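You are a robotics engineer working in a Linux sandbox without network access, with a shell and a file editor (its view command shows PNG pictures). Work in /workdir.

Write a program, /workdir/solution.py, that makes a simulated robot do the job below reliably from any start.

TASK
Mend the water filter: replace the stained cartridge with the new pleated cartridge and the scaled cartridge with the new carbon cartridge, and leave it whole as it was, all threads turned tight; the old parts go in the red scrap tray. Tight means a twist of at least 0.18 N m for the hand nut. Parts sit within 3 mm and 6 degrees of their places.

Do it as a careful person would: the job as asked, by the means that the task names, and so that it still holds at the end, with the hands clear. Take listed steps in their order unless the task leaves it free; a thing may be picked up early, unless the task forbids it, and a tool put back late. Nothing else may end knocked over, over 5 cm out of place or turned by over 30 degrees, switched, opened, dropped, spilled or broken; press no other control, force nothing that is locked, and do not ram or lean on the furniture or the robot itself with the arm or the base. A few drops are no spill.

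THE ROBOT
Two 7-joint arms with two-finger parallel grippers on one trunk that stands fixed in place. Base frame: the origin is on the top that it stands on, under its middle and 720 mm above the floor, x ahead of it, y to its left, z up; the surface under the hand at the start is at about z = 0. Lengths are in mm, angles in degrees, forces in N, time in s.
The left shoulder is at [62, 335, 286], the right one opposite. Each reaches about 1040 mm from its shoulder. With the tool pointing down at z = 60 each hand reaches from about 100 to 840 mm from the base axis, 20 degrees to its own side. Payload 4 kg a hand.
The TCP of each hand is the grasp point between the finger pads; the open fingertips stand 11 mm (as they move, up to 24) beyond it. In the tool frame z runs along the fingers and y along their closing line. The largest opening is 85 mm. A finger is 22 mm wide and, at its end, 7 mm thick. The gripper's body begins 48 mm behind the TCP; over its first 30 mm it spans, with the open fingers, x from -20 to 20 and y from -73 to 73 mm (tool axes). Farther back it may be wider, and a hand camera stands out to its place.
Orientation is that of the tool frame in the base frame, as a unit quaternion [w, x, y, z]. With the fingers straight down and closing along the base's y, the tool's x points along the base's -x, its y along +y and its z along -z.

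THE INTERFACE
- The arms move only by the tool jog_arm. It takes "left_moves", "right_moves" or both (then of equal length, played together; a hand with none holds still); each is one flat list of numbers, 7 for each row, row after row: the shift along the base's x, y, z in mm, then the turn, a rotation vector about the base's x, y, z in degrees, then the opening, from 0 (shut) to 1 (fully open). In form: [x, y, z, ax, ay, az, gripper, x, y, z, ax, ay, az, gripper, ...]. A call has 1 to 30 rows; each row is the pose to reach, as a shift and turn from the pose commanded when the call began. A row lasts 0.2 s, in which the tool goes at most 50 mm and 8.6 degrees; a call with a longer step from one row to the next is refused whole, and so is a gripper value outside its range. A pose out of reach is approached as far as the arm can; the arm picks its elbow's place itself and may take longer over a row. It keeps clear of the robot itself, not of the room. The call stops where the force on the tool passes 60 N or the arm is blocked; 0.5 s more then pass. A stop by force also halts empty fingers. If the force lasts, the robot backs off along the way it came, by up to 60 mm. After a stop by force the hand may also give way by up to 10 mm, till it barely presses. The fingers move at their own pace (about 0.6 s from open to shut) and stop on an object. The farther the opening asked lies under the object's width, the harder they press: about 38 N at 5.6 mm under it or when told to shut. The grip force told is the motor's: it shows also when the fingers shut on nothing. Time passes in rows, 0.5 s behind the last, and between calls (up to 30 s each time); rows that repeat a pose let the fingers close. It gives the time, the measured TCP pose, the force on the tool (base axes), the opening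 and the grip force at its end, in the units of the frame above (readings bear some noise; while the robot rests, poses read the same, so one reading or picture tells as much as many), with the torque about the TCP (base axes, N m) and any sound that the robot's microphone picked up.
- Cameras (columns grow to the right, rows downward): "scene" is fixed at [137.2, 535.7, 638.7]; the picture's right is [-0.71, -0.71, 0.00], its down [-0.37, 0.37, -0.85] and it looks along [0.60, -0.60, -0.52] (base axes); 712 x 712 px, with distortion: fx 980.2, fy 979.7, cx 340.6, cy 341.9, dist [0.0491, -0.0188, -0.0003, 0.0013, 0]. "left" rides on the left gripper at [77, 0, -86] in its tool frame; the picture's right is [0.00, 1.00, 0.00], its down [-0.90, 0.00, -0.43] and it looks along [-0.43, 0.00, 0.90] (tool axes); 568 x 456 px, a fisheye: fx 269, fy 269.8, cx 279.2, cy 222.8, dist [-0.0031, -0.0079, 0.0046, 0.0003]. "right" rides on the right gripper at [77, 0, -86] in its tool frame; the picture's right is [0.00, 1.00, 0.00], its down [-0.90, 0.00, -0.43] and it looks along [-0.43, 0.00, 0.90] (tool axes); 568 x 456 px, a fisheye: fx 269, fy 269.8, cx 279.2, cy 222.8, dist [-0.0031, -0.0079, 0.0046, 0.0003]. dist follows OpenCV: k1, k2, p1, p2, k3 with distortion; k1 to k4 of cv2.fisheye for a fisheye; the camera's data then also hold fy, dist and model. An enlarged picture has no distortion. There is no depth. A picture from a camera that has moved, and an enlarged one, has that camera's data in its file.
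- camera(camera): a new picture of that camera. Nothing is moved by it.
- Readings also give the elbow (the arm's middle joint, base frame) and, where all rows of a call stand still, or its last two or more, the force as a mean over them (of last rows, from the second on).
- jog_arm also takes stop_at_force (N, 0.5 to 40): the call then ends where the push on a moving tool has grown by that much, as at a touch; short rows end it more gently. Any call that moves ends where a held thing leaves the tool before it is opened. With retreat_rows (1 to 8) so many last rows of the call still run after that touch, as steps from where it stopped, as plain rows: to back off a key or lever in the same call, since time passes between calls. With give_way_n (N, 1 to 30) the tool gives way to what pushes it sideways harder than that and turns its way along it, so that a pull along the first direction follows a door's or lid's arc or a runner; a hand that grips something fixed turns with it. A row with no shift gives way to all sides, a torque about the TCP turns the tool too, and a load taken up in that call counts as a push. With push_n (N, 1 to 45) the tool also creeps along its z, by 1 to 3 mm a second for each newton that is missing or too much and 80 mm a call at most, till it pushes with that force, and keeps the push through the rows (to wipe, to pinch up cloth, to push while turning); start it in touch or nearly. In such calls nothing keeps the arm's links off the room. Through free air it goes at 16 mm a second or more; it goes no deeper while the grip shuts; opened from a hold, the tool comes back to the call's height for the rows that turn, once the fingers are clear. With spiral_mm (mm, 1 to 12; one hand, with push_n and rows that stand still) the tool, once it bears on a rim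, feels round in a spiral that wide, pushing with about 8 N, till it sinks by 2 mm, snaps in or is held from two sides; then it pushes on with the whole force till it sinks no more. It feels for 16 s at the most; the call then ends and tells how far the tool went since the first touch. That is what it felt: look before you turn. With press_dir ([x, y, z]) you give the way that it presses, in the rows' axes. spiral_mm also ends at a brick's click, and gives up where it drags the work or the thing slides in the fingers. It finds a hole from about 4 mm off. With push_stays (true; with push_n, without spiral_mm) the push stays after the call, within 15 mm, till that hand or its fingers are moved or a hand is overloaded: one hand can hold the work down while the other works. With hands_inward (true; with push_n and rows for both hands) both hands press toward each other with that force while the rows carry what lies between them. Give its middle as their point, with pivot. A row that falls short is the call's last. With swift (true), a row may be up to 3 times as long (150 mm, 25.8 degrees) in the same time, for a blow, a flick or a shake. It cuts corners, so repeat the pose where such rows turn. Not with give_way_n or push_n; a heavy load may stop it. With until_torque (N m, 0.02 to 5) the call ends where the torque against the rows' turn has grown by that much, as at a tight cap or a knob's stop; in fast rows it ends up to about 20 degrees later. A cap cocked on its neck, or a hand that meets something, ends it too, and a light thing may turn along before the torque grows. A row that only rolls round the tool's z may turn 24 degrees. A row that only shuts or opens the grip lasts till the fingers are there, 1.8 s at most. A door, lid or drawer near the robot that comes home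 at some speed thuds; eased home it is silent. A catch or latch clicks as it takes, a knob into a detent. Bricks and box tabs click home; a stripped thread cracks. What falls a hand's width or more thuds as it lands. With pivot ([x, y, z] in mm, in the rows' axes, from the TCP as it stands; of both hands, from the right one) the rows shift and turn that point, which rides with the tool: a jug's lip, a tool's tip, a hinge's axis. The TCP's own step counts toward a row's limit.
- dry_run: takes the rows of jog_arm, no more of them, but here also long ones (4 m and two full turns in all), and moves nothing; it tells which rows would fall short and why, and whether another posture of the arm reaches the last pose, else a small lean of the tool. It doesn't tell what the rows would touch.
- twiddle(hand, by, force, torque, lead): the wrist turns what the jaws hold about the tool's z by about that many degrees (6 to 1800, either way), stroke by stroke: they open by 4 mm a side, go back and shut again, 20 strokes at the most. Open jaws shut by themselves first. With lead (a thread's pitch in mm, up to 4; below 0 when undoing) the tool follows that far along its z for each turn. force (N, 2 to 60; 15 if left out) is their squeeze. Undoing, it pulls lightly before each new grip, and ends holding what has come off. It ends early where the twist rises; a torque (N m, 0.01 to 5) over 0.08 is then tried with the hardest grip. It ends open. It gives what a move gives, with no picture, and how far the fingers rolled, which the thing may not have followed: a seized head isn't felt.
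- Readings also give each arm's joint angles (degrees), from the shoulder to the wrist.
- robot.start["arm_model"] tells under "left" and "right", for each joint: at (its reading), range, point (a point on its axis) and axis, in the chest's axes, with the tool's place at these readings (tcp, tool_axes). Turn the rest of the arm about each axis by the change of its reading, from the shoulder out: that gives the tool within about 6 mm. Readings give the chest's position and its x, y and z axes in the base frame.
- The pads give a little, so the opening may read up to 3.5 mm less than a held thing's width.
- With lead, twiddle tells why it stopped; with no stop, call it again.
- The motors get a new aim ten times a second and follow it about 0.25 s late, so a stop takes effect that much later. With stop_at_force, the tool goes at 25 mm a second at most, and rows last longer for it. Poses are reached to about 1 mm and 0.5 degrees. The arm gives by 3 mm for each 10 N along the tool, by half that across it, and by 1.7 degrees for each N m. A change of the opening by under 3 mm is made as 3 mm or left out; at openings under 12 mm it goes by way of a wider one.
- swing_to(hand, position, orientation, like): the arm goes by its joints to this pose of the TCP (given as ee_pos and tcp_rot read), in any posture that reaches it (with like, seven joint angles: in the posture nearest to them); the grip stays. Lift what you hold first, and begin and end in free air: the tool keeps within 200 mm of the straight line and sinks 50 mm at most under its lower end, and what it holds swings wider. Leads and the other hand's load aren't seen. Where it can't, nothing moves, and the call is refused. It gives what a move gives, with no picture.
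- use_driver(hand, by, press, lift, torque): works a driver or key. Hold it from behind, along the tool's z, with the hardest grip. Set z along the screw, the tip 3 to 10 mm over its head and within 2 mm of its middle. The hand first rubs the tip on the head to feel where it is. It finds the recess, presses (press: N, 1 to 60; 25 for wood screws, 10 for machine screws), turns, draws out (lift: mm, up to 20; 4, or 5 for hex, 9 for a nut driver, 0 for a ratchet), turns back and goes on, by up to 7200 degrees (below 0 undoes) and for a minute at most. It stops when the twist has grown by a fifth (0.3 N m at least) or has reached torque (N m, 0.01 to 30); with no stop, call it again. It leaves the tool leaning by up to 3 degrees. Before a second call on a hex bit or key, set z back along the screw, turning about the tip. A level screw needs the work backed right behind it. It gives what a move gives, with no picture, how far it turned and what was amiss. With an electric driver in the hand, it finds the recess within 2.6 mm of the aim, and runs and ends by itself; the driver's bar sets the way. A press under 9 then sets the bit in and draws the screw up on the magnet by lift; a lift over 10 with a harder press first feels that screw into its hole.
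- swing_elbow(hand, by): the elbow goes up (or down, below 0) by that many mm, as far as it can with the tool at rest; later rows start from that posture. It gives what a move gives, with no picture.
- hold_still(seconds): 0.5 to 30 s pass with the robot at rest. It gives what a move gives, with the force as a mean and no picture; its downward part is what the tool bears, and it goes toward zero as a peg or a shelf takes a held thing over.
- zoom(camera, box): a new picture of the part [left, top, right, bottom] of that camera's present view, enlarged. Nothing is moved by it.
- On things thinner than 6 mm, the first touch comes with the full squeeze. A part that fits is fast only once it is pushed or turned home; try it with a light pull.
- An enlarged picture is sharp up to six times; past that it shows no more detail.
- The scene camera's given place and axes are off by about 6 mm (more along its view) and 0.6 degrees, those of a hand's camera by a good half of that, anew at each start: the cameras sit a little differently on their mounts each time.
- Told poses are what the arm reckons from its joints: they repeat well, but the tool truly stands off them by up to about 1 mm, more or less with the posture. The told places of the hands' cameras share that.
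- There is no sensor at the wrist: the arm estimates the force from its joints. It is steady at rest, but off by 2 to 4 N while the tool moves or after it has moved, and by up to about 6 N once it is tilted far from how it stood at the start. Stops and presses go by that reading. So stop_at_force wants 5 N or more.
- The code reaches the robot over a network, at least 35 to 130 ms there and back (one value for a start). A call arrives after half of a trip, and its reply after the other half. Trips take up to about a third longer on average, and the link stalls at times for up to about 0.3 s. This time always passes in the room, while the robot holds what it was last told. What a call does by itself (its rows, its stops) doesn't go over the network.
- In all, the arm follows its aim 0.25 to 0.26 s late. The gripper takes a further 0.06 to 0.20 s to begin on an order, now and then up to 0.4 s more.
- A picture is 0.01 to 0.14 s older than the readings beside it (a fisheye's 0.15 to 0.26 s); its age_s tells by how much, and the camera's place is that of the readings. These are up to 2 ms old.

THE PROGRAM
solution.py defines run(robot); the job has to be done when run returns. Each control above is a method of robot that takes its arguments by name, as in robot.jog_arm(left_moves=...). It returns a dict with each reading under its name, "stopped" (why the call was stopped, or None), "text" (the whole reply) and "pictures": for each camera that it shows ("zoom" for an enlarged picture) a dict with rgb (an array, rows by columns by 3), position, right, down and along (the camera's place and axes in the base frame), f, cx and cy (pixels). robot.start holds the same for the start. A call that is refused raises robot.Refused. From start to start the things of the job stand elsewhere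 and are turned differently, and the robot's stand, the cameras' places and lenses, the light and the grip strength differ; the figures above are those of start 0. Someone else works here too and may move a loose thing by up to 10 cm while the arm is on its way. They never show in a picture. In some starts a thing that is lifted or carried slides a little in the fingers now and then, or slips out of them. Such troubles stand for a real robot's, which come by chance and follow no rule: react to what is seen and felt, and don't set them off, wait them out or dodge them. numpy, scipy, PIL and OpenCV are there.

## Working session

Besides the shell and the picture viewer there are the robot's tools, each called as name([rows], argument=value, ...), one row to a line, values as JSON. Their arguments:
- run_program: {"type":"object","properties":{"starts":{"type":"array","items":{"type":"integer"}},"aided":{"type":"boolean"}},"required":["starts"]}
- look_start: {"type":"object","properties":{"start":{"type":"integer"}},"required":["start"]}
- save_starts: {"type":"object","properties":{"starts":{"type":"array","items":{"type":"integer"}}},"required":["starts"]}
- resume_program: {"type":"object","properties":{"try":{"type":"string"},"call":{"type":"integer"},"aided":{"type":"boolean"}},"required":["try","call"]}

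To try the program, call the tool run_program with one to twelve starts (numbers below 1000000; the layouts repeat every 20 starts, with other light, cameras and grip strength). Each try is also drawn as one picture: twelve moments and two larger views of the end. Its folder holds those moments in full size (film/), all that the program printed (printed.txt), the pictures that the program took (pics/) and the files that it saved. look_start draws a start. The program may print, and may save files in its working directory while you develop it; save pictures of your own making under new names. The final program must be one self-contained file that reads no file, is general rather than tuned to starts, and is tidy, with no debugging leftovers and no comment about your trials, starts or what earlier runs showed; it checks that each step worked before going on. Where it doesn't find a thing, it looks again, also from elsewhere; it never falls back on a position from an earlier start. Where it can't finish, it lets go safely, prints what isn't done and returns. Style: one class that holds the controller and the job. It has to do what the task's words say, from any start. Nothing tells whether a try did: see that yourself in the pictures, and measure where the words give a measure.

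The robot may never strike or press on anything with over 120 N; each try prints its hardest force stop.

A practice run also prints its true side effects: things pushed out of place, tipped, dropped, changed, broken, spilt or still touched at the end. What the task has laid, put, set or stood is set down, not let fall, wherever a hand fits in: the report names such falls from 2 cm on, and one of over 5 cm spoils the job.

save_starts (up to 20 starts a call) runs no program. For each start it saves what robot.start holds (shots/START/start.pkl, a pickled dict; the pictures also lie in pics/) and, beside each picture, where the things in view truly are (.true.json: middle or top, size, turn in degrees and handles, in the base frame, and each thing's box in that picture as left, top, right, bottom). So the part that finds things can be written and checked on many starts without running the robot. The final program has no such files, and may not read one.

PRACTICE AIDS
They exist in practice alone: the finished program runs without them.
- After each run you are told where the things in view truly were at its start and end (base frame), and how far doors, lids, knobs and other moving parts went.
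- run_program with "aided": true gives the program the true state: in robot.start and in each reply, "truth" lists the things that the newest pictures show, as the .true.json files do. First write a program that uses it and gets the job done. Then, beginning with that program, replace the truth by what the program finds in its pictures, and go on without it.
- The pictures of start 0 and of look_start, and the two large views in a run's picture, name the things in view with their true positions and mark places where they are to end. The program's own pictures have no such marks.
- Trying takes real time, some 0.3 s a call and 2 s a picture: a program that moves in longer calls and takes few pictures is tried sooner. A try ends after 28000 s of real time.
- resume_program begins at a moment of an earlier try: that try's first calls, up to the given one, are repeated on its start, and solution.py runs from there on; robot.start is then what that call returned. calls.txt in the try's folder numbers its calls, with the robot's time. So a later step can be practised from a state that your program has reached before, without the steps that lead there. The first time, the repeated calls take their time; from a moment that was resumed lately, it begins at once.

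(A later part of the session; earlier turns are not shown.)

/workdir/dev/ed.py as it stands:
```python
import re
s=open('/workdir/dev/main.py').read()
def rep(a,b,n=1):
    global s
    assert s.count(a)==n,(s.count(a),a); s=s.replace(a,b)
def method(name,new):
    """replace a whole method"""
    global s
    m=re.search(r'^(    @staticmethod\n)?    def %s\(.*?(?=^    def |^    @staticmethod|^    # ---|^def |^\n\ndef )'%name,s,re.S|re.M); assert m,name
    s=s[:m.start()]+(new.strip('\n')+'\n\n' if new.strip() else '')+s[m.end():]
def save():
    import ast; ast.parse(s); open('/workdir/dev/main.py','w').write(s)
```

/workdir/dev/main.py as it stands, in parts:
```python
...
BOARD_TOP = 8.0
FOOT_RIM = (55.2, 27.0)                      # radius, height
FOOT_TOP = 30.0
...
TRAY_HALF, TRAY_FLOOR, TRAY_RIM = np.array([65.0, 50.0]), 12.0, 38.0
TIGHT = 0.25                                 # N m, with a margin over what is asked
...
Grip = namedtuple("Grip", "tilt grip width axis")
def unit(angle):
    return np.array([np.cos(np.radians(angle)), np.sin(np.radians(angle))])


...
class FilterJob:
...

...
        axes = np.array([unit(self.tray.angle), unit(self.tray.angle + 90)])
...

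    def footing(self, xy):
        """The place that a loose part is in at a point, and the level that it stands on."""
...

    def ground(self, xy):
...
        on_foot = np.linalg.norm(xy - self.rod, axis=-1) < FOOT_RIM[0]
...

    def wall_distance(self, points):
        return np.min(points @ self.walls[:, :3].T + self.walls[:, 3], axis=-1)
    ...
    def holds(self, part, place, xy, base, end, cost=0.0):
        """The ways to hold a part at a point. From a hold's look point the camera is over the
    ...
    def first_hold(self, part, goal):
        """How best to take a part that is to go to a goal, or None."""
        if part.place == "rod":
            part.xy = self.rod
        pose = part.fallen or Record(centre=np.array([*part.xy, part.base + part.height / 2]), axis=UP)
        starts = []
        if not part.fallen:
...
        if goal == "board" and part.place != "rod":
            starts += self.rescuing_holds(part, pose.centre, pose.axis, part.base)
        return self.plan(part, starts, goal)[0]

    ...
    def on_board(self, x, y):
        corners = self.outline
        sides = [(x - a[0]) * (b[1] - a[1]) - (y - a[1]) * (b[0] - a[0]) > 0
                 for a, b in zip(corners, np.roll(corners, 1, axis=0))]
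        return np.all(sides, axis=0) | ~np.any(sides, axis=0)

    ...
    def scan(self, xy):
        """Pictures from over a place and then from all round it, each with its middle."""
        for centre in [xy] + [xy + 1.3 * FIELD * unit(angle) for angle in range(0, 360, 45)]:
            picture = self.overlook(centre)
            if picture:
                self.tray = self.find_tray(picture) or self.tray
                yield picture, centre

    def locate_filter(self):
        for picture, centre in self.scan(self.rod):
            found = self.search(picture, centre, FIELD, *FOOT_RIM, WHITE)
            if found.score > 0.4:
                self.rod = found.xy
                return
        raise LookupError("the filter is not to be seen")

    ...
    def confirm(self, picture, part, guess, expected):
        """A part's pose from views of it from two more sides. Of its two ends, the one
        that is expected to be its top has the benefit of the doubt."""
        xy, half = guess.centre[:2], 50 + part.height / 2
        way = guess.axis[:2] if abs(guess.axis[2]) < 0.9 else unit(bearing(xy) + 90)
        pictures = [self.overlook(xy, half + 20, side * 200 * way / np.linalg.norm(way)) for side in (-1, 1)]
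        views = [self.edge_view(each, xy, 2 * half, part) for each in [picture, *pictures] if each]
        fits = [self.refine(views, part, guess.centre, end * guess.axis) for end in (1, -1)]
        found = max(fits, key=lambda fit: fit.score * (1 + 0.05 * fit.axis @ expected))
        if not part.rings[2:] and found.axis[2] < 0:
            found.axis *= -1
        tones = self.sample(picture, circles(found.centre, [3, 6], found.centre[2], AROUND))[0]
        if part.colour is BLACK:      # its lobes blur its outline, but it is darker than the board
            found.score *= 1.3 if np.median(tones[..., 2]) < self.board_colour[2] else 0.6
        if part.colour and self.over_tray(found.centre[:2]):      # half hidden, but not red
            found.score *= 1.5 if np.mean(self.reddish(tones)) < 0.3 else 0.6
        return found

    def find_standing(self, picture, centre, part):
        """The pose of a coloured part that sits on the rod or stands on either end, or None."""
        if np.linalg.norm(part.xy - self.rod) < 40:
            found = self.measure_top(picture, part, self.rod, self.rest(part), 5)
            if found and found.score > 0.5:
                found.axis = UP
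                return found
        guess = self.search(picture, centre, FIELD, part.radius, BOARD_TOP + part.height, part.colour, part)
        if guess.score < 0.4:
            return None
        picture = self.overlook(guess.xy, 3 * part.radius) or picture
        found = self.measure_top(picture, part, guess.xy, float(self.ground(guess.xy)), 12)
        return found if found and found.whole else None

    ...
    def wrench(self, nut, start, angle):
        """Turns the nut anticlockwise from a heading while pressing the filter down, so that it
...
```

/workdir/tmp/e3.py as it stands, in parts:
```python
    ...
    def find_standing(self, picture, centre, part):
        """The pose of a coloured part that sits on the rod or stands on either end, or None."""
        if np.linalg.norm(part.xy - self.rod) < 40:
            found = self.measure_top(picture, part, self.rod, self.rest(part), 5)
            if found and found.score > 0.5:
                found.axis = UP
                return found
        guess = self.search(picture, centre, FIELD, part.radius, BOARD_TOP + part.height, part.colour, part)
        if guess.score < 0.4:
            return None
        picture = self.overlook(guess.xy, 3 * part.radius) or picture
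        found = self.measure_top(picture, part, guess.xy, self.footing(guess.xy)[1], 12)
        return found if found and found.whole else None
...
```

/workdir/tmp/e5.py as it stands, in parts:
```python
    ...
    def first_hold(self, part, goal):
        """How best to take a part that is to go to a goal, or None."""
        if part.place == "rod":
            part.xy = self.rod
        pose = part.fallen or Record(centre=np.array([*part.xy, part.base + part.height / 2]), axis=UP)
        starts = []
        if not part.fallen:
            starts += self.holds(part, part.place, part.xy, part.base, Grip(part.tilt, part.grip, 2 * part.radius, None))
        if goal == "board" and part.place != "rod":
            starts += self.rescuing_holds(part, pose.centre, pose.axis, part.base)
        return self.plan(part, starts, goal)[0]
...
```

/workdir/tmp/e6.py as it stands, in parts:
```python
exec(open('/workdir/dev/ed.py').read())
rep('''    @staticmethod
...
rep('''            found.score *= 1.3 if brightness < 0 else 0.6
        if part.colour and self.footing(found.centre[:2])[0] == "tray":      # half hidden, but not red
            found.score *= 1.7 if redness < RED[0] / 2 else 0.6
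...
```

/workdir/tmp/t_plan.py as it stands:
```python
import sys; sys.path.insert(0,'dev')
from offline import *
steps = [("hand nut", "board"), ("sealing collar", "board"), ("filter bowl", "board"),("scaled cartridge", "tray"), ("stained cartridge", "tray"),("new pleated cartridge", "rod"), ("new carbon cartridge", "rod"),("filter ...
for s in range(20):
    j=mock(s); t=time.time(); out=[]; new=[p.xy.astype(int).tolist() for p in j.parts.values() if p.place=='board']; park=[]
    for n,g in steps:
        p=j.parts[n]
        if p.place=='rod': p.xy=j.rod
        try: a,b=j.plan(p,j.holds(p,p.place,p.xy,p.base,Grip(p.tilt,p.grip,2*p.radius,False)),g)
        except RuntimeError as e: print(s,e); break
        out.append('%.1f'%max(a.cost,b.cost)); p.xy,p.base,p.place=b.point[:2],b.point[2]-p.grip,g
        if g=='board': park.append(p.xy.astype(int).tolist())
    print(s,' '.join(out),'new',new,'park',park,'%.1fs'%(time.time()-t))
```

```bash
cd /workdir; cat > tmp/e7.py <<'E'
exec(open('/workdir/dev/ed.py').read())
method('footing','''
    def over_tray(self, xy):
        axes = np.array([unit(self.tray.angle), unit(self.tray.angle + 90)])
        return np.all(np.abs((xy - self.tray.xy) @ axes.T) < TRAY_HALF - 10, axis=-1)

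    def footing(self, xy):
        """The place that a loose part is in at a point, and the level that it stands on."""
        return "tray" if self.over_tray(xy) else "board", float(self.ground(xy))
''')
method('ground','''
    def ground(self, xy):
        """The level of the foot, the tray, the board or the table at points."""
        on_foot = np.linalg.norm(xy - self.rod, axis=-1) < FOOT_RIM[0]
        return np.select([on_foot, self.over_tray(xy), self.on_board(*xy.T)], [FOOT_TOP, TRAY_FLOOR, BOARD_TOP])
''')
rep('''self.footing(found.centre[:2])[0] == "tray":''','''self.over_tray(found.centre[:2]):''')
rep("self.footing(guess.xy)[1], 12)","float(self.ground(guess.xy)), 12)")
rep('''            starts += self.holds(part, part.place, part.xy, part.base, Grip(part.tilt, part.grip, 2 * part.radius, None))
''','''            usual = Grip(part.tilt, part.grip, 2 * part.radius, None)
            starts += self.holds(part, part.place, part.xy, part.base, usual)
''')
save()
E
python3 tmp/e7.py; awk 'length>120{print FILENAME": "FNR": "length}' dev/main.py; python3 -m pyflakes dev/main.py 2>&1 | head; python3 - <<'E'
import re
s=open('/workdir/dev/main.py').read()
for n in set(re.findall(r'def (\w+)',s))|set(re.findall(r'\b([A-Z][A-Z_]+)\b',s)):
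    if len(re.findall(r'\b%s\b'%n,s))<2: print('unused',n)
E
OMP_NUM_THREADS=1 python3 tmp/t_plan.py | cut -c1-60 | head -20; sed -n '/# -* handling/,$p' dev/main.py
```

```text
python3.13: No module named pyflakes
unused INTER_LINEAR
unused MORPH_CLOSE
unused BORDER_REPLICATE
unused __init__
unused TCP
unused MORPH_OPEN
0 1.2 2.2 4.4 1.8 2.8 1.6 1.6 1.5 0.9 0.9 new [[500, 25], [4
1 1.7 1.7 3.8 1.8 2.8 1.3 1.6 1.6 0.9 0.9 new [[502, -4], [4
2 1.7 2.5 3.3 1.8 2.8 2.6 1.9 1.5 0.9 0.9 new [[401, -42], [
3 1.0 1.1 2.9 3.5 4.1 1.6 1.5 1.8 0.4 0.3 new [[356, -196], 
4 1.4 2.8 3.7 1.8 2.8 1.7 1.7 1.3 0.9 0.9 new [[354, -46], [
5 1.0 1.1 3.3 3.5 4.1 1.8 1.8 1.8 0.4 0.3 new [[293, -90], [
6 1.5 2.2 4.1 1.8 2.8 1.5 1.6 1.6 0.9 0.9 new [[500, 25], [4
7 1.5 2.2 4.1 1.8 2.8 1.5 1.6 1.6 0.9 0.9 new [[500, 25], [4
8 1.9 2.0 3.7 1.8 2.8 1.4 1.5 1.6 0.9 0.9 new [[499, 9], [41
9 1.0 1.1 3.3 3.5 4.1 1.5 1.8 1.8 0.4 0.3 new [[309, -113], 
10 1.0 1.1 3.3 3.5 4.1 2.1 1.8 1.6 0.4 0.3 new [[271, -235],
11 1.8 1.7 3.8 1.8 2.8 1.5 1.6 1.5 0.9 0.9 new [[486, -6], [
12 1.1 1.6 3.8 1.7 2.4 1.8 1.6 2.2 0.3 0.3 new [[324, -47], 
13 1.9 2.7 3.3 1.8 2.8 1.7 1.7 1.3 0.9 0.9 new [[410, -41], 
14 1.8 2.4 3.8 1.8 2.8 1.5 1.3 1.8 0.9 0.9 new [[469, 20], [
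15 1.0 1.1 2.7 3.5 4.1 1.5 1.7 1.8 0.4 0.3 new [[367, -192],
16 1.0 1.1 4.3 3.5 4.1 1.7 1.8 1.8 0.4 0.3 new [[275, -100],
17 1.0 1.1 3.7 3.5 4.1 2.2 1.7 1.8 0.4 0.3 new [[282, -253],
18 1.0 1.1 3.5 3.5 4.1 1.6 1.8 1.8 0.4 0.3 new [[295, -166],
19 1.0 1.1 3.2 3.5 4.1 2.1 1.8 1.8 0.4 0.3 new [[288, -205],
    # ---------------------------------------------------------------- handling

    @staticmethod
    def rest(part):
        """How high a part comes to rest when it is put on the rod."""
        return THREAD_START if part.colour is BLACK else part.seat

    def reach(self, xy, height):
        if self.lower(xy, height):
            raise LookupError("the hand met something on its way down")

    def hover(self, hold):
        """Brings the hand to the look point of a hold, with the fingers set for it."""
        self.hold = hold
        self.shunned.append(hold)      # unless the fingers get there
        self.rise(SWING)
        self.open_round()
        self.swing([*hold.look[:2], SWING], hold.head, hold.tilt, hold.branch)
        self.reach(hold.look[:2], hold.look[2])

    def drag(self, part):
        """Draws a part that cannot be gripped a little way along. Tells whether it could be reached."""
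        hold = min(self.dragging_holds(part), key=lambda hold: hold.cost, default=None)
        if not hold:
            return False
        self.hover(hold)
        part.place = "lost"
        self.settle(np.array([*hold.point[:2], hold.point[2] + 15]), hold.head, hold.tilt)
        if self.lower(hold.point[:2], hold.point[2] - 10, step=2.5):
            for goal in self.pose()[0], self.pose()[0] + hold.shift:
                self.move(goal, step=3, push_n=10, press_dir=[0, 0, -1])
        else:
            part.missed.append(part.xy)
        self.shunned.pop()
        self.rise(hold.look[2], 15)
        self.set_fingers(FULL_OPENING)
        self.locate(part)
        return True

    def approach(self, part, hold):
        """Looks at a part closely and brings the open fingers down round it."""
        self.hover(hold)
        if part.place == "rod":
            hold.point[:2] = self.sight_rod()
        elif hold.blind:
            part.place = "lost"      # to be looked for again unless it is gripped
        else:
            found = self.sight_part(part, part.xy, part.base, 15)
            if not found or not found.whole:
                part.place = "lost"
                raise LookupError(f"the {part.name} is not where it was")
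            if found.axis[2] < 0:
                part.fallen = found
                raise LookupError(f"the {part.name} is upside down")
            hold.point[:2] = found.xy
        self.settle(np.array([*hold.point[:2], hold.look[2] - 10]), hold.head, hold.tilt)
        self.reach(hold.point[:2], hold.point[2])
        self.settle(hold.point, hold.head, hold.tilt)
        self.shunned.pop()

    def pick(self, part, hold):
        self.approach(part, hold)
        if part.place == "rod" and part.colour is BLACK:
            self.unscrew(part)
        self.close_on(part)
        step = 12 if part.place == "rod" else 25
        self.held, part.place, part.fallen, part.laid, part.missed = part, "hand", None, False, []
        self.rise(part.aloft, step)
        self.blocked = 0.0

    def put(self, part, goal):
        self.rise(part.aloft, 12)
        point, head, tilt = self.stance()
        start = Record(point=point, head=head, tilt=tilt, end=self.hold.end, cost=0.0,
                       branch=np.sign(self.now["left_joint angles"][5]))
        start.angles = self.joints(point, head, tilt, start.branch)[0]
        hold = self.plan(part, [start], goal)[1]
        if not hold:
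            raise RuntimeError(f"there is no clear way to bring the {part.name} to the {goal}")
        self.hold = hold
        if goal == "rod":
            self.thread_on(part, hold)
        else:
            self.set_down(part, hold)
        self.held, part.place, part.xy = None, "lost", self.pose()[0][:2]
        self.open_round(10 if goal == "tray" else PLAY)
        self.rise(hold.look[2], 15)
        if goal == "rod":
            self.move(hold.look, hold.head, hold.tilt)
            if np.linalg.norm(self.sight_rod() - part.xy) > 10:
                raise LookupError(f"the {part.name} has missed the rod")
            if not self.press_home(part, self.rest(part)):
                raise LookupError(f"the {part.name} is not on its seat")
        else:
            self.locate(part, frame(hold.head, hold.tilt) @ hold.end.axis if hold.end.axis else UP)
        part.laid = not part.fallen

    def feel_base(self, part, level):
        """Presses on a part at the rod with the fingertips, one on each side of the rod.
        Gives the height of its base, or None where nothing is felt near that level."""
        point, head, tilt = self.stance()
        over = part.height + FINGERTIP @ unit(tilt)
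        self.settle(np.array([*self.rod, point[2]]), head, tilt)
        self.set_fingers(24)
        touched = self.lower(self.rod, level + over + 14) or self.lower(self.rod, level + over - 10, step=2.5)
        base = self.pose()[0][2] - over
        self.rise(point[2], 15)
        self.open_round()
        return base if touched else None

    def press_home(self, part, level):
        """Tells whether a part on the rod sits at a level when it is pressed down."""
        base = self.feel_base(part, level)
        if base is None:
            part.place = "lost"
            raise LookupError(f"the {part.name} is not on the rod")
        seated = abs(base - level) < 2.5
        part.place, part.base = "rod", level if seated else max(base, part.seat)
        return seated

    def set_down(self, part, hold):
        """Lowers the held part till it touches. A touch that comes early by the same height
        at two places shows that the part has slid that far in the fingers."""
        xy, level = hold.point[:2], hold.point[2]
        near = [top for x, y, radius, top in map(self.bulk, self.loose_parts())
                if np.linalg.norm(xy - [x, y]) < radius + 150]
        self.shunned.append(hold)      # unless the part gets there
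        self.move([*xy, part.aloft], hold.head, hold.tilt, step=25)
        self.move([*xy, max([TRAY_RIM + 15, *near]) + 15 + max(part.grip, hold.end.grip)], step=25)
        if not self.lower(xy, level + 10):
            self.lower(xy, level - 12, step=2)
        before, self.blocked = self.blocked, self.pose()[0][2] - level
        if self.blocked > 14 and abs(self.blocked - before) > 3:
            raise LookupError(f"something is in the way of the {part.name}")
        self.shunned.pop()

    def thread_on(self, part, hold):
        """Brings the held part over the rod and slides it down to its seat."""
        aside = 52 if "cartridge" in part.name else 80
        self.move([*(self.rod - aside * unit(hold.head)), part.aloft], hold.head, hold.tilt, step=25)
        xy, point = self.sight_rod(), self.pose()[0]
        found = "cartridge" in part.name and self.sight_part(part, point[:2], point[2] - part.grip, 8)
        if found and found.support > 0.65:
            xy = xy + point[:2] - found.xy
        self.settle(np.array([*xy, part.aloft]), hold.head, hold.tilt)
        level = part.grip + self.rest(part)
        self.lower(xy, level - 6, step=2.5)
        for angle in (0, 180, 90, 270):
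            height = self.pose()[0][2]
            if height < level + 2:
                return
            if height < level + 10:      # on the edge of its seat, unless it has slid in the fingers
                self.move([*(xy + 1.2 * unit(angle)), height + 2])
            else:
                self.call("jog_arm", left_moves=[0.0] * 7, push_n=10, spiral_mm=4, press_dir=[0, 0, -1])
            self.lower(self.pose()[0][:2], level - 6, step=2.5)
        if self.pose()[0][2] > level + 10:
            raise LookupError(f"the {part.name} does not go home on the rod")

    def half_turn(self, nut, way, **options):
        """Spins the nut down (way 1) or up (way -1) its thread. Tells why that stopped, if it did."""
        self.settle(np.array([*self.rod, nut.base + nut.grip]), bearing(self.rod) + 85 * way, 0)
        reply = self.call("twiddle", hand="left", by=180 * way, lead=PITCH * way, **options)
        nut.base = np.clip(nut.base - way * PITCH / 2, nut.seat, THREAD_START)
        return reply["stopped"] or ""

    def wrench(self, nut, start, angle):
        """Turns the nut anticlockwise from a heading while pressing the filter down, so that it
        cannot turn along. Gives the twist that the nut bore at the end."""
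        level = nut.base + nut.grip + 1
        self.settle(np.array([*self.rod, level]), bearing(self.rod) + start, 0)
        self.close_on(nut)
        count = int(abs(angle) / 4) + 1
        rows = [float(v) for i in range(1, count + 1) for v in (0, 0, 0, 0, 0, angle * i / count, 0)]
        strained = self.call("jog_arm", left_moves=rows, push_n=12)["left_moment"][2]
        self.open_round()
        twist = strained - self.now["left_moment"][2]
        self.rise(level + 12)
        return twist

    def unscrew(self, nut):
        if nut.base < THREAD_START:
            self.wrench(nut, 0, 60)
        for _ in range(20):
            stop = self.half_turn(nut, -1)
            if "come off" in stop:
                return
            if "hold nothing" in stop:
                break
        raise LookupError("the hand nut does not come off")

    def fasten(self):
        """Runs the nut down its thread and turns it on, each stroke from where the last one ended,
        till the twist has been felt three times."""
        nut = self.parts["hand nut"]
        hold = self.first_hold(nut, "rod")
        if not hold:
            raise RuntimeError("there is no clear way to the hand nut")
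        self.approach(nut, hold)
        for _ in range(18):
            if self.half_turn(nut, 1, torque=0.2):
                break
        felt = 0
        for start in range(75, -75, -15):
            felt += self.wrench(nut, start, -15) > TIGHT
            if felt == 3:
                self.rise(ROD_TIP + 45)
                self.tight = self.press_home(nut, nut.seat)
                return
        raise LookupError("the hand nut is not getting tight")

    # ----------------------------------------------------------------- the job

    def take_stock(self):
        """Puts the idle arm out of the way and finds the board and all that is on it."""
        self.swing_joints("right", [557, -197, 892], frame(15, 80), [15, 0, 0, 40, 0, 60, 0])
        pictures = self.survey()
        self.map_board(pictures)
        rod = self.search_board(pictures, *FOOT_RIM, WHITE)
        trays = [tray for tray in map(self.find_tray, pictures) if tray]
        if rod is None or not trays:
            raise LookupError("the filter or the tray is not to be seen")
        self.rod, self.tray = rod, min(trays, key=lambda tray: tray.distance)
        for part in self.parts.values():
            if part.place == "lost":
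                xy = self.search_board(pictures, part.radius, BOARD_TOP + part.height, part.colour, spared=part)
                part.xy = self.outline.mean(axis=0) if xy is None else xy
                if xy is None:
                    self.locate(part)
                else:
                    part.place, part.base = self.footing(xy)

    def tell_apart(self):
        """Sees which of the old cartridges is the upper one; the new ones take the same seats."""
        picture, _ = next(self.scan(self.rod))
        stained, scaled = (self.parts[name] for name in OLD)
        tones = self.sample(picture, circles(self.rod, [11, 14, 17], scaled.seat + scaled.height, AROUND))[0]
        if np.median(self.likeness(tones, stained.colour)) > np.median(self.likeness(tones, scaled.colour)):
            scaled.base, stained.base = stained.base, scaled.base
        for old, new in zip((stained, scaled), NEW):
            old.seat = self.parts[new].seat = old.base

    def advance(self, part, goal):
        """Gets a part one step nearer to its goal, and tells whether there was a way to. One that
        has fallen, sits badly on the rod or stands awkwardly is first stood on the board."""
        afresh = part.fallen or part.place == goal == "rod" or goal == "board"
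        for target in ["board"] if afresh else [goal, "board"]:
            hold = self.first_hold(part, target)
            if hold:
                self.pick(part, hold)
                self.put(part, target)
                return True
        doubtful = part.fallen and part.fallen.score < CLEAR
        return part.place != "rod" and not doubtful and self.drag(part)

    def bring(self, part, goal):
        """Takes a part from wherever it is to the board, the tray or the rod."""
        for _ in range(8):
            done = part.place == goal and part.laid and not part.fallen
            if done or not self.advance(part, goal):
                break
        if part.place != goal or (goal != "tray" and part.fallen) or (goal == "rod" and not part.laid):
            raise RuntimeError(f"there is no way to bring the {part.name} to the {goal}")

    def withdraw(self):
        """Puts down what the hand holds and lifts the hand clear."""
        if self.held:
            self.put(self.held, "board")
        if self.now["left_opening"] < 45:
            self.set_fingers(55)
        try:
            self.rise(SWING)
        except LookupError:      # the wrist is at its limit
            self.move([*self.pose()[0][:2], SWING], tilt=10, slack=60)

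    def recover(self):
        """Empties the hand and finds again what may have been moved or dropped."""
        self.withdraw()
        if self.rod is not None:
            self.locate_filter()
            for part in self.parts.values():
                if part.place == "lost":
                    self.locate(part)

    def persist(self, step, *arguments):
        for attempt in range(TRIES):
            try:
                if attempt:
                    self.recover()
                return step(*arguments)
            except LookupError as mishap:
                trouble = mishap
                print(f"Trying again: {mishap}.")
        raise RuntimeError(trouble)

    def take_off(self, parts, goal):
        for part in sorted(parts, key=top_level, reverse=True):
            self.persist(self.bring, part, goal)

    def assemble(self, parts):
        for part in sorted(parts, key=top_level):
            self.persist(self.bring, part, "rod")
        self.persist(self.fasten)

    def mend(self):
        cover, old, new = ([self.parts[name] for name in names] for names in (COVER, OLD, NEW))
        self.persist(self.take_stock)
        self.persist(self.calibrate)
        self.take_off(cover, "board")
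        self.persist(self.tell_apart)
        self.take_off(old, "tray")
        self.assemble(new + cover)
        if not self.tight:      # the nut has stopped short of its seat
            self.take_off(cover, "board")
            self.assemble(cover)
        for part in old:
            self.persist(self.locate, part)
            self.persist(self.bring, part, "tray")

    def let_go(self):
        """Leaves the hand empty and clear. What cannot be stood on the board is lowered where it is."""
        for _ in range(3):
            with suppress(LookupError, RuntimeError):
                return self.withdraw()
        with suppress(LookupError):
            self.lower(self.pose()[0][:2], 10)
        self.held = None
        with suppress(LookupError):
            self.set_fingers(FULL_OPENING)
            self.withdraw()

    def undone(self):
        """What is still missing for the job to be done."""
        missing = [f"the {name} is not in the tray" for name in OLD if self.parts[name].place != "tray"]
        missing += [f"the {name} is not in its place" for name in NEW + COVER if self.parts[name].place != "rod"]
        return missing + ["the hand nut is not tight on its seat"] * (not self.tight)

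    def run(self):
        try:
            self.mend()
        except RuntimeError as trouble:
            print(f"Giving up: {trouble}.")
        finally:
            self.let_go()
        print(f"Not done: {'; '.join(self.undone())}." if self.undone() else "The filter is mended.")


def run(robot):
    FilterJob(robot).run()
```

```bash
cd /workdir; cat > tmp/e8.py <<'E'
exec(open('/workdir/dev/ed.py').read())
rep('''        picture, _ = next(self.scan(self.rod))
        stained, scaled''','''        picture = self.locate_filter()
        stained, scaled''')
rep('''    def locate_filter(self):
''','''    def locate_filter(self):
        """Finds the filter again from above, and gives the picture that shows it."""
''')
rep('''                self.rod = found.xy
                return
''','''                self.rod = found.xy
                return picture
''')
rep('''            felt += self.wrench(nut, start, -15) > TIGHT
            if felt == 3:
''','''            twist = self.wrench(nut, start, -15)
            felt += twist > TIGHT
            if felt == 3:
                print(f"The hand nut bears a twist of {twist:.2f} N m.")
''')
save()
E
python3 tmp/e8.py; cp dev/main.py dev/main_v7.py; cp dev/main.py solution.py; grep -n "self.rod" solution.py | sed -n 1,3p; grep -h "SEARCH .* 55.2" runs/02[7-9]*/log.txt | awk '$1>20{print $NF}' | sort | sed -n '1,3p;$p'
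```

```text
137:        self.rod = self.tray = None
260:            head = bearing(self.rod if self.rod is not None else point)
303:        found = [(*xy, 50, 300) for xy in (*COLUMNS, SHOULDER[:2])] + [(*self.rod, 58, FOOT_TOP)]
0.70
0.71
0.71
0.86
```

```bash
cd /workdir && cmp dev/main.py solution.py && wc solution.py && python -c "import ast;ast.parse(open('solution.py').read())" && ls
```

```text
 1354  8779 73167 solution.py
dev
pics
runs
shots
solution.py
start0
tmp
```

```bash
cd /workdir && sed -n 1,420p solution.py
```

```text
"""Mends the water filter with the left arm, guided by the camera on that hand.

Lengths are in mm, angles in degrees. The hand is placed by its grip point, which lies
on the axis of the part between the pads, by its heading (the side the camera is on)
and by its tilt (how far the fingers point that way instead of straight down).
"""
from collections import namedtuple
from contextlib import suppress
from types import SimpleNamespace as Record

import cv2
import numpy as np
from scipy.optimize import least_squares
from scipy.spatial.transform import Rotation

# The filter and the things round it; heights are over the table.
BOARD_TOP = 8.0
FOOT_RIM = (55.2, 27.0)                      # radius, height
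FOOT_TOP = 30.0
ROD_TIP = 172.0
TIP_RINGS = ((4.0, 170.8), (2.8, ROD_TIP))   # the two edges of the tip's chamfer
THREAD_START = 157.0                         # where the loose nut rests on the rod
PITCH = 1.25
TRAY_HALF, TRAY_FLOOR, TRAY_RIM = np.array([65.0, 50.0]), 12.0, 38.0
TIGHT = 0.25                                 # N m, with a margin over what is asked

# Colours as log(red / green), log(blue / green), log(brightness), less the board's.
BLUE, GREEN, RED = (-0.28, 0.30, 0.15), (-0.34, -0.82, 0.1), (1.14, -0.1, -0.15)
WHITE, BLACK = (0.14, -0.15, 0.65), (0.2, -0.25, -0.5)
OLIVE, SLATE = (0.03, -0.42, 0.3), (0.08, 0.02, 0.3)

# What shows of a part from any side: the radii of its walls, and its rings as (radius, height),
# beginning with the two at the ends of the wall.
NUT = (17.0,), ((17.0, 5.0), (17.0, 19.5), (8.7, 0.0))
COLLAR = (20.0,), ((20.0, 4.0), (20.0, 15.0), (11.0, 0.0))
BOWL = (27.7, 22.2), ((26.3, 0.0), (25.7, 105.5), (23.0, 109.5), (11.5, 109.0), (11.5, 105.0))
CARTRIDGE = (21.0,), ((21.0, 0.0), (21.0, 47.0))

# name: radius, height, seat on the filter, grip height, hand's tilt, colour of the top, outline
PARTS = {
    "hand nut": (17.7, 19.5, 150.0, 19.0, 0, BLACK, NUT),
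    "sealing collar": (20.0, 15.0, 135.0, 20.0, 0, BLUE, COLLAR),
    "filter bowl": (28.0, 109.0, 30.0, 87.0, 40, None, BOWL),
    "scaled cartridge": (21.0, 47.0, 85.0, 35.0, 40, OLIVE, CARTRIDGE),
    "stained cartridge": (21.0, 47.0, 38.0, 35.0, 40, SLATE, CARTRIDGE),
    "new pleated cartridge": (21.0, 47.0, 38.0, 35.0, 40, BLUE, CARTRIDGE),
    "new carbon cartridge": (21.0, 47.0, 85.0, 35.0, 40, GREEN, CARTRIDGE),
}
COVER = "hand nut", "sealing collar", "filter bowl"
OLD = "stained cartridge", "scaled cartridge"
NEW = "new pleated cartridge", "new carbon cartridge"

# The arm and the hand.
SHOULDER = np.array([60.0, 330.0, 285.7])
COLUMNS = np.array([[0.0, 0.0], [60.0, -330.0]])      # the trunk and the other arm
UPPER_ARM, FOREARM, HAND = 420.8, 314.3, 317.5
GRIP_POINT = 8.0                             # beyond the TCP
FINGERTIP = np.array([16.0, 11.0])           # its corner from the grip point: along, across
FULL_OPENING = 85.0
PLAY = 16.0                                  # opening over a part's width
CARRY = ROD_TIP + 20                         # a carried part stays above this, less its slide
SWING = 270.0                                # grip point during swings
TOUCH = 8.0                                  # N
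DRAG = 40.0                                  # how far a part is drawn to make it fit for gripping
TRIES = 8
DETOUR = 8.0                                 # the cost of one more carry
FIELD = 160.0                                # half of what a look from high above takes in
FAINT, CLEAR = 0.25, 0.35                    # matches that may be a part, and that surely are
AROUND = np.arange(8) * np.pi / 4
UP = np.array([0.0, 0.0, 1.0])
SURVEY = (((295, 200, 370), 3), ((320, -30, 380), 15), ((560, 70, 380), 18))   # point, tilt

# How a part is to be put down: the hand's tilt, the grip point's height, the width between the
# pads and, unless the part will then be upright, its axis in the tool's frame.
Grip = namedtuple("Grip", "tilt grip width axis")


def unit(angle):
    return np.array([np.cos(np.radians(angle)), np.sin(np.radians(angle))])


def wrap(angle):
    return (angle + 180) % 360 - 180


def by_score(found):
    return found.score


def top_level(part):
    return part.seat + part.height


def frame(head, tilt):
    """Axes of the tool for a heading and a tilt."""
    (ch, sh), (ct, st) = unit(head), unit(tilt)
    return np.array([[ch * ct, sh, ch * st], [sh * ct, -ch, sh * st], [st, 0, -ct]])


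def bearing(point):
    """Direction from the shoulder to a point."""
    return np.degrees(np.arctan2(point[1] - SHOULDER[1], point[0] - SHOULDER[0]))


def circles(centre, radii, height, angles):
    """Points on level circles, by angle and radius."""
    x = centre[0] + np.outer(np.cos(angles), radii)
    y = centre[1] + np.outer(np.sin(angles), radii)
    return np.dstack([x, y, np.full_like(x, height)])


def band(step, inner, outer):
    """Kernel that averages over a ring, and the direction of each of its cells."""
    axis = step * np.arange(-int(outer / step), int(outer / step) + 1)
    x, y = np.meshgrid(axis, axis)
    inside = (np.hypot(x, y) >= inner) & (np.hypot(x, y) <= outer)
    return (inside / inside.sum()).astype(np.float32), np.arctan2(y, x).astype(np.float32)


class FilterJob:
    """LookupError stands for a mishap that calls for another look and another try,
    RuntimeError for one that ends the job."""

    def __init__(self, robot):
        self.robot = robot
        self.now = dict(robot.start)
        self.opening = FULL_OPENING
        self.held = self.hold = None
        self.shunned = []                    # holds that have met something
        self.blocked = 0.0                   # how far over the ground the held part last touched
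        self.surveys = 0
        self.tight = False
        self.camera = robot.start["pictures"]["left"]
        self.mount = self.camera_on_hand(self.camera)
        self.lens = np.zeros(6)              # the camera's shift and turn on its mount
        self.board_colour = self.outline = self.room = self.walls = None
        self.rod = self.tray = None
        # A part's place is "rod", "board", "tray", "hand" or "lost". While it is not upright,
        # fallen holds its centre and the direction from its base to its top. It counts as laid
        # unless it has left the hand by a mishap. Where the fingers have closed on it in vain
        # is noted in missed.
        self.parts = {
            name: Record(name=name, radius=radius, height=height, seat=seat, grip=grip, tilt=tilt,
                         colour=colour, walls=walls, rings=rings, aloft=CARRY + max(height, grip),
                         xy=None, base=seat, fallen=None, laid=True, missed=[],
                         place="lost" if name in NEW else "rod")
            for name, (radius, height, seat, grip, tilt, colour, (walls, rings)) in PARTS.items()}

    # ------------------------------------------------------------------ moving

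    def call(self, control, **arguments):
        try:
            reply = getattr(self.robot, control)(**arguments)
        except self.robot.Refused as refusal:
            raise LookupError(f"{control} was refused: {refusal}") from refusal
        self.now.update(reply)
        part = self.held
        if part and self.now["left_opening"] < self.hold.end.width - 6:
            self.held, part.place, part.xy = None, "lost", self.pose()[0][:2]
            raise LookupError(f"the {part.name} has slipped out of the fingers")
        return reply

    def pose(self):
        """Grip point and axes of the tool."""
        w, x, y, z = self.now["left_tcp_rot"]
        axes = Rotation.from_quat([x, y, z, w]).as_matrix()
        return self.now["left_ee_pos"] + GRIP_POINT * axes[:, 2], axes

    def stance(self):
        """Grip point, heading (within half a turn of the arm's bearing) and tilt."""
        point, axes = self.pose()
        head = np.degrees(np.arctan2(axes[0, 1], -axes[1, 1]))
        tilt = np.degrees(np.arctan2(axes[:2, 2] @ unit(head), -axes[2, 2]))
        return point, bearing(point) + wrap(head - bearing(point)), tilt

    def follow(self, path, **options):
        """Goes through (point, axes) pairs, one a row. Tells whether it was stopped."""
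        for first in range(0, len(path), 22):
            start, start_axes = self.pose()
            rows = []
            for point, axes in path[first:first + 22] + [path[:first + 22][-1]]:
                shift = point - start - GRIP_POINT * (axes[:, 2] - start_axes[:, 2])
                turn = Rotation.from_matrix(axes @ start_axes.T).as_rotvec(degrees=True)
                rows += [*shift, *turn, self.opening / FULL_OPENING]
            if self.call("jog_arm", left_moves=[float(v) for v in rows], **options)["stopped"]:
                return True
        return False

    def move(self, goal, head=None, tilt=None, step=30.0, slack=5.0, **options):
        """Goes straight to a pose, at most step mm a row."""
        start, head0, tilt0 = self.stance()
        way = np.asarray(goal, float) - start
        pan = 0 if head is None else head - head0
        lean = 0 if tilt is None else tilt - tilt0
        count = int(max(np.linalg.norm(way) / step, np.hypot(pan, lean) / 7)) + 1
        path = [(start + share * way, frame(head0 + share * pan, tilt0 + share * lean))
                for share in np.arange(1, count + 1) / count]
        stopped = self.follow(path, **options)
        if stopped and not options:
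            raise LookupError(self.now["stopped"])
        if "out of reach" in self.now["text"] and np.linalg.norm(self.pose()[0] - goal) > slack:
            raise LookupError("the arm fell short")
        return stopped

    def settle(self, goal, head, tilt):
        """Goes to a pose and takes out what is left of the error."""
        self.move(goal, head, tilt)
        for _ in range(3):
            point, head0, tilt0 = self.stance()
            error = np.linalg.norm((point - goal) * [1, 1, 0.5])
            if error < 0.5:
                return
            gain = 1.0 if error > 2 else 0.5
            self.move(point + gain * (goal - point), (head + head0) / 2, (tilt + tilt0) / 2)

    def rise(self, height, step=30.0):
        point = self.pose()[0]
        if point[2] < height - 1:
            self.move([*point[:2], height], step=step, slack=25)

    def lower(self, xy, height, step=10.0):
        """Goes down feeling for a touch; a touch counts when it is felt twice at one height."""
        touched = np.inf
        while self.move([*xy, height], step=step, stop_at_force=TOUCH):
            level = self.pose()[0][2]
            if level > touched - 2 or level < height + 6:
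                return True
            touched = level
            self.rise(level + 3)
        return False

    def set_fingers(self, opening):
        self.opening = min(opening, FULL_OPENING)
        self.call("jog_arm", left_moves=[0.0] * 6 + [self.opening / FULL_OPENING])

    def open_round(self, play=PLAY):
        self.set_fingers(self.hold.end.width + play)

    def close_on(self, part):
        self.set_fingers(0)
        if abs(self.now["left_opening"] - self.hold.end.width) > 3:
            self.open_round()
            part.missed.append(part.xy)
            part.place = "rod" if part.place == "rod" and part.colour else "lost"
            raise LookupError(f"the fingers did not close on the {part.name}")

    def swing_joints(self, hand, point, axes, angles):
        x, y, z, w = Rotation.from_matrix(axes).as_quat().tolist()
        self.call("swing_to", hand=hand, position=(point - GRIP_POINT * axes[:, 2]).tolist(),
                  orientation=[w, x, y, z], like=[float(angle) for angle in angles])

    def swing(self, point, head, tilt, branch):
        """Goes to a high pose by the joints, which also puts the elbow back up. Where there is
        no direct way, it goes by a pose with the wrist straight."""
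        self.rise(SWING)
        goal = "left", point, frame(head, tilt), self.joints(point, head, tilt, branch)[0]
        try:
            self.swing_joints(*goal)
        except LookupError:
            head = bearing(self.rod if self.rod is not None else point)
            point = np.array([*(SHOULDER[:2] + 445 * unit(head)), 340])
            self.swing_joints("left", point, frame(head, 45), self.joints(point, head, 45, 1)[0])
            self.swing_joints(*goal)

    # ---------------------------------------------------------------- planning

    @staticmethod
    def joints(point, head, tilt, branch):
        """Joint angles with the elbow up and the wrist bent to one side, and their strain."""
        axes = frame(head, tilt)
        wrist = point - HAND * axes[:, 2]
        reach = wrist - SHOULDER
        span = np.linalg.norm(reach)
        if not 280 < span < 728:
            return np.zeros(7), np.inf
        bend = np.arccos((span ** 2 - UPPER_ARM ** 2 - FOREARM ** 2) / (2 * UPPER_ARM * FOREARM))
        lean = np.arccos(reach[2] / span) - np.arcsin(FOREARM * np.sin(bend) / span)
        rest = frame(bearing(wrist), 180 - np.degrees(lean + bend)).T @ axes
        angles = np.degrees([-np.radians(bearing(wrist)), lean, 0, bend,
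                             np.arctan2(-branch * rest[1, 2], -branch * rest[0, 2]),
                             branch * np.arccos(np.clip(rest[2, 2], -1, 1)),
                             np.arctan2(-branch * rest[2, 1], branch * rest[2, 0])])
        apart = np.linalg.norm(COLUMNS - wrist[:2], axis=1).min()
        if np.any(np.abs(angles[4:]) > [160, 110, 160]) or apart < 150:
            return angles, np.inf
        strain = (np.sum((angles[4:] / [130, 110, 130]) ** 4) + (15 / (abs(angles[5]) + 1)) ** 2
                  + ((span - 520) / 210) ** 6 + (160 / apart) ** 6)
        return angles, strain

    def loose_parts(self, spared=None):
        return [part for part in self.parts.values() if part is not spared and part.place in ("board", "tray")]

    @staticmethod
    def bulk(part):
        """An upright cylinder (x, y, radius, top) round a loose part."""
        if not part.fallen:
            return *part.xy, part.radius, part.base + part.height
        return *part.xy, np.hypot(part.radius, part.height / 2), 2 * part.fallen.centre[2] - part.base

    def obstacles(self, spared, at_rod=False):
        """Upright cylinders for all that stands about, less one part and, at the rod, the rod."""
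        side = max(self.outline[1] - self.outline[[0, 2]], key=np.linalg.norm)      # the foot's ports lie along it
        found = [(*xy, 50, 300) for xy in (*COLUMNS, SHOULDER[:2])] + [(*self.rod, 58, FOOT_TOP)]
        found += [(*(self.rod + out * side / np.linalg.norm(side)), 14, FOOT_TOP) for out in (-68, 68)]
        found += [self.bulk(part) for part in self.loose_parts(spared)]
        if not at_rod:
            found.append((*self.rod, 29 if self.parts["filter bowl"].place == "rod" else 22, 140))
            found.append((*self.rod, 20, ROD_TIP))
        for share in np.linspace(-1, 1, 17):
            for corner in ((share, 1), (share, -1), (1, share), (-1, share)):
                found.append((*self.in_tray(corner * (TRAY_HALF - 2)), 2, TRAY_RIM))
        return np.array(found)

    def in_tray(self, offset):
        return self.tray.xy + offset[0] * unit(self.tray.angle) + offset[1] * unit(self.tray.angle + 90)

    def over_tray(self, xy):
        axes = np.array([unit(self.tray.angle), unit(self.tray.angle + 90)])
        return np.all(np.abs((xy - self.tray.xy) @ axes.T) < TRAY_HALF - 10, axis=-1)

    def footing(self, xy):
        """The place that a loose part is in at a point, and the level that it stands on."""
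        return "tray" if self.over_tray(xy) else "board", float(self.ground(xy))

    def ground(self, xy):
        """The level of the foot, the tray, the board or the table at points."""
        on_foot = np.linalg.norm(xy - self.rod, axis=-1) < FOOT_RIM[0]
        return np.select([on_foot, self.over_tray(xy), self.on_board(*xy.T)], [FOOT_TOP, TRAY_FLOOR, BOARD_TOP])

    def wall_distance(self, points):
        return np.min(points @ self.walls[:, :3].T + self.walls[:, 3], axis=-1)

    @staticmethod
    def hand(point, head, tilt, opening):
        """The hand as a set of balls: their centres and radii."""
        gap = opening / 2
        balls = [(x, side * (gap + 4), z, 5) for x in (-7, 7) for side in (-1, 1) for z in (9, -5, -20)]
        balls += [(0, side * (gap + out), z, size) for side in (-1, 1)
                  for out, z, size in ((12, -35, 14), (17, -55, 18))]
        balls += [(0, side * 40, -80, 25) for side in (-1, 1)]
        balls += [(0, 0, z, 47) for z in range(-115, -330, -40)]
        balls = np.array(balls + [(80, 0, -103, 22), (55, 0, -173, 38), (-50, 0, -133, 32)])
        return point + balls[:, :3] @ frame(head, tilt).T, balls[:, 3]

    def grounded(self, height, tilt):
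        """Whether the hand would touch a level that lies so far under its grip point."""
        centres, radii = self.hand(height * UP, 0, tilt, FULL_OPENING)
        return np.min(centres[:, 2] - radii) < 1

    def clearance(self, centres, radii, obstacles):
        """Least distance from a set of balls to the obstacles and the walls."""
        aside = np.linalg.norm(centres[:, None, :2] - obstacles[:, :2], axis=2) - obstacles[:, 2]
        above = centres[:, 2:] - obstacles[:, 3]
        apart = np.hypot(np.maximum(aside, 0), np.maximum(above, 0)).min(axis=1)
        return np.min(np.minimum(apart, self.wall_distance(centres)) - radii)

    def rate(self, part, hold, base, obstacles):
        """A hold over a level with each posture of the wrist that suits it, and what that costs."""
        if self.grounded(hold.point[2] - base, hold.tilt):
            return
        centres, radii = self.hand(hold.point, hold.head, hold.tilt, hold.end.width + PLAY)
        room = min(self.clearance(centres + shift, radii, obstacles) for shift in (0, hold.look - hold.point))
        cost = hold.cost + (7 / max(room, 2)) ** 2
        cost += 4 * sum(np.linalg.norm(other.point - hold.point) < 30 and abs(other.head - hold.head) < 40
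                        for other in self.shunned)
        for branch in (1, -1) if room > 1 else ():
            strain = max(self.joints(p, hold.head, hold.tilt, branch)[1] for p in (
                hold.point, np.array([*hold.point[:2], part.aloft]), np.array([*hold.look[:2], SWING])))
            if np.isfinite(strain):
                yield Record(**{**vars(hold), "cost": cost + strain}, branch=branch,
                             angles=self.joints(hold.point, hold.head, hold.tilt, branch)[0])

    def holds(self, part, place, xy, base, end, cost=0.0):
        """The ways to hold a part at a point. From a hold's look point the camera is over the
        part, with the fingers clear of it."""
        obstacles = self.obstacles(part, place == "rod")
        top = max(base + part.height, ROD_TIP * (place == "rod"))
        found = []
        for head in bearing(xy) + np.arange(-150, 151, 15):
            hold = Record(point=np.array([*xy, base + end.grip]), head=head, tilt=end.tilt, end=end, cost=cost,
                          look=np.array([*(xy - (0 if end.tilt else 70) * unit(head)), top + 40]), blind=False)
            found += self.rate(part, hold, base, obstacles)
        return found

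    def rescuing_holds(self, part, centre, axis, base):
        """The ways to hold a part so that tilting the hand stands it up or, if it is upside down,
        lays it on its side; and, at a high cost, those that only take it out into the open."""
        along, across, lying = part.grip - part.height / 2, 2 * part.radius, part.radius + 4
        ways = []      # point, heading, change of tilt, grip height at the end, width, cost
        if abs(axis[2]) > 0.9:
            for head in range(0, 360, 15):
                ways.append((centre + (along + 2) * UP, head, 0, part.grip + 2, across, DETOUR))
                ways += [(centre + along * UP + [*(4 * side * unit(head)), 0], head, 90 * side, lying, across, 0)
                         for side in (-1, 1) if axis[2] < 0]
        else:
            for top in (axis,) if part.rings[2:] else (axis, -axis):
                head, lean = np.degrees([np.arctan2(top[1], top[0]), np.arccos(top[2])])
                for turn, side in ((0, 1), (180, -1)):
                    ways.append((centre + along * top + 4 * UP, head + turn, side * lean, part.grip, across, 0))
            for turn, side in ((0, 1), (180, -1)):
                for offset in (0, -40, 40) if part.height > 100 else (0,):
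                    ways.append((centre + offset * top + 4 * UP, head + turn, side * (lean - 90), lying, across,
                                 DETOUR + abs(offset) / 20))
                if part.height < FULL_OPENING - PLAY:
                    ways.append((centre + 4 * UP, head + turn + 90, 0, lying, part.height, DETOUR + 2))
        obstacles, found = self.obstacles(part, np.linalg.norm(centre[:2] - self.rod) < 30), []
        for point, head, change, grip, width, cost in ways:
            head = bearing(point) + wrap(head - bearing(point))
            for tilt in np.arange(-45, 61, 7.5):
                upright = axis[2] > 0.9 or (change and grip != lying)
                top = None if upright else tuple(np.round(axis @ frame(head, tilt), 3))
                end = Grip(tilt + change, grip, width, top)
                if abs(end.tilt) < 95 and not self.grounded(grip, end.tilt):
                    found += self.rate(part, Record(point=point, head=head, tilt=tilt, end=end, cost=cost,
                                                    look=point + 70 * UP, blind=True), base, obstacles)
        return found

    def parking(self, part):
        """Free places on the board, best first, each with its cost. The bowl has the first choice."""
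        spots = np.c_[self.room.x[::5, ::5].ravel(), self.room.y[::5, ::5].ravel()]
```

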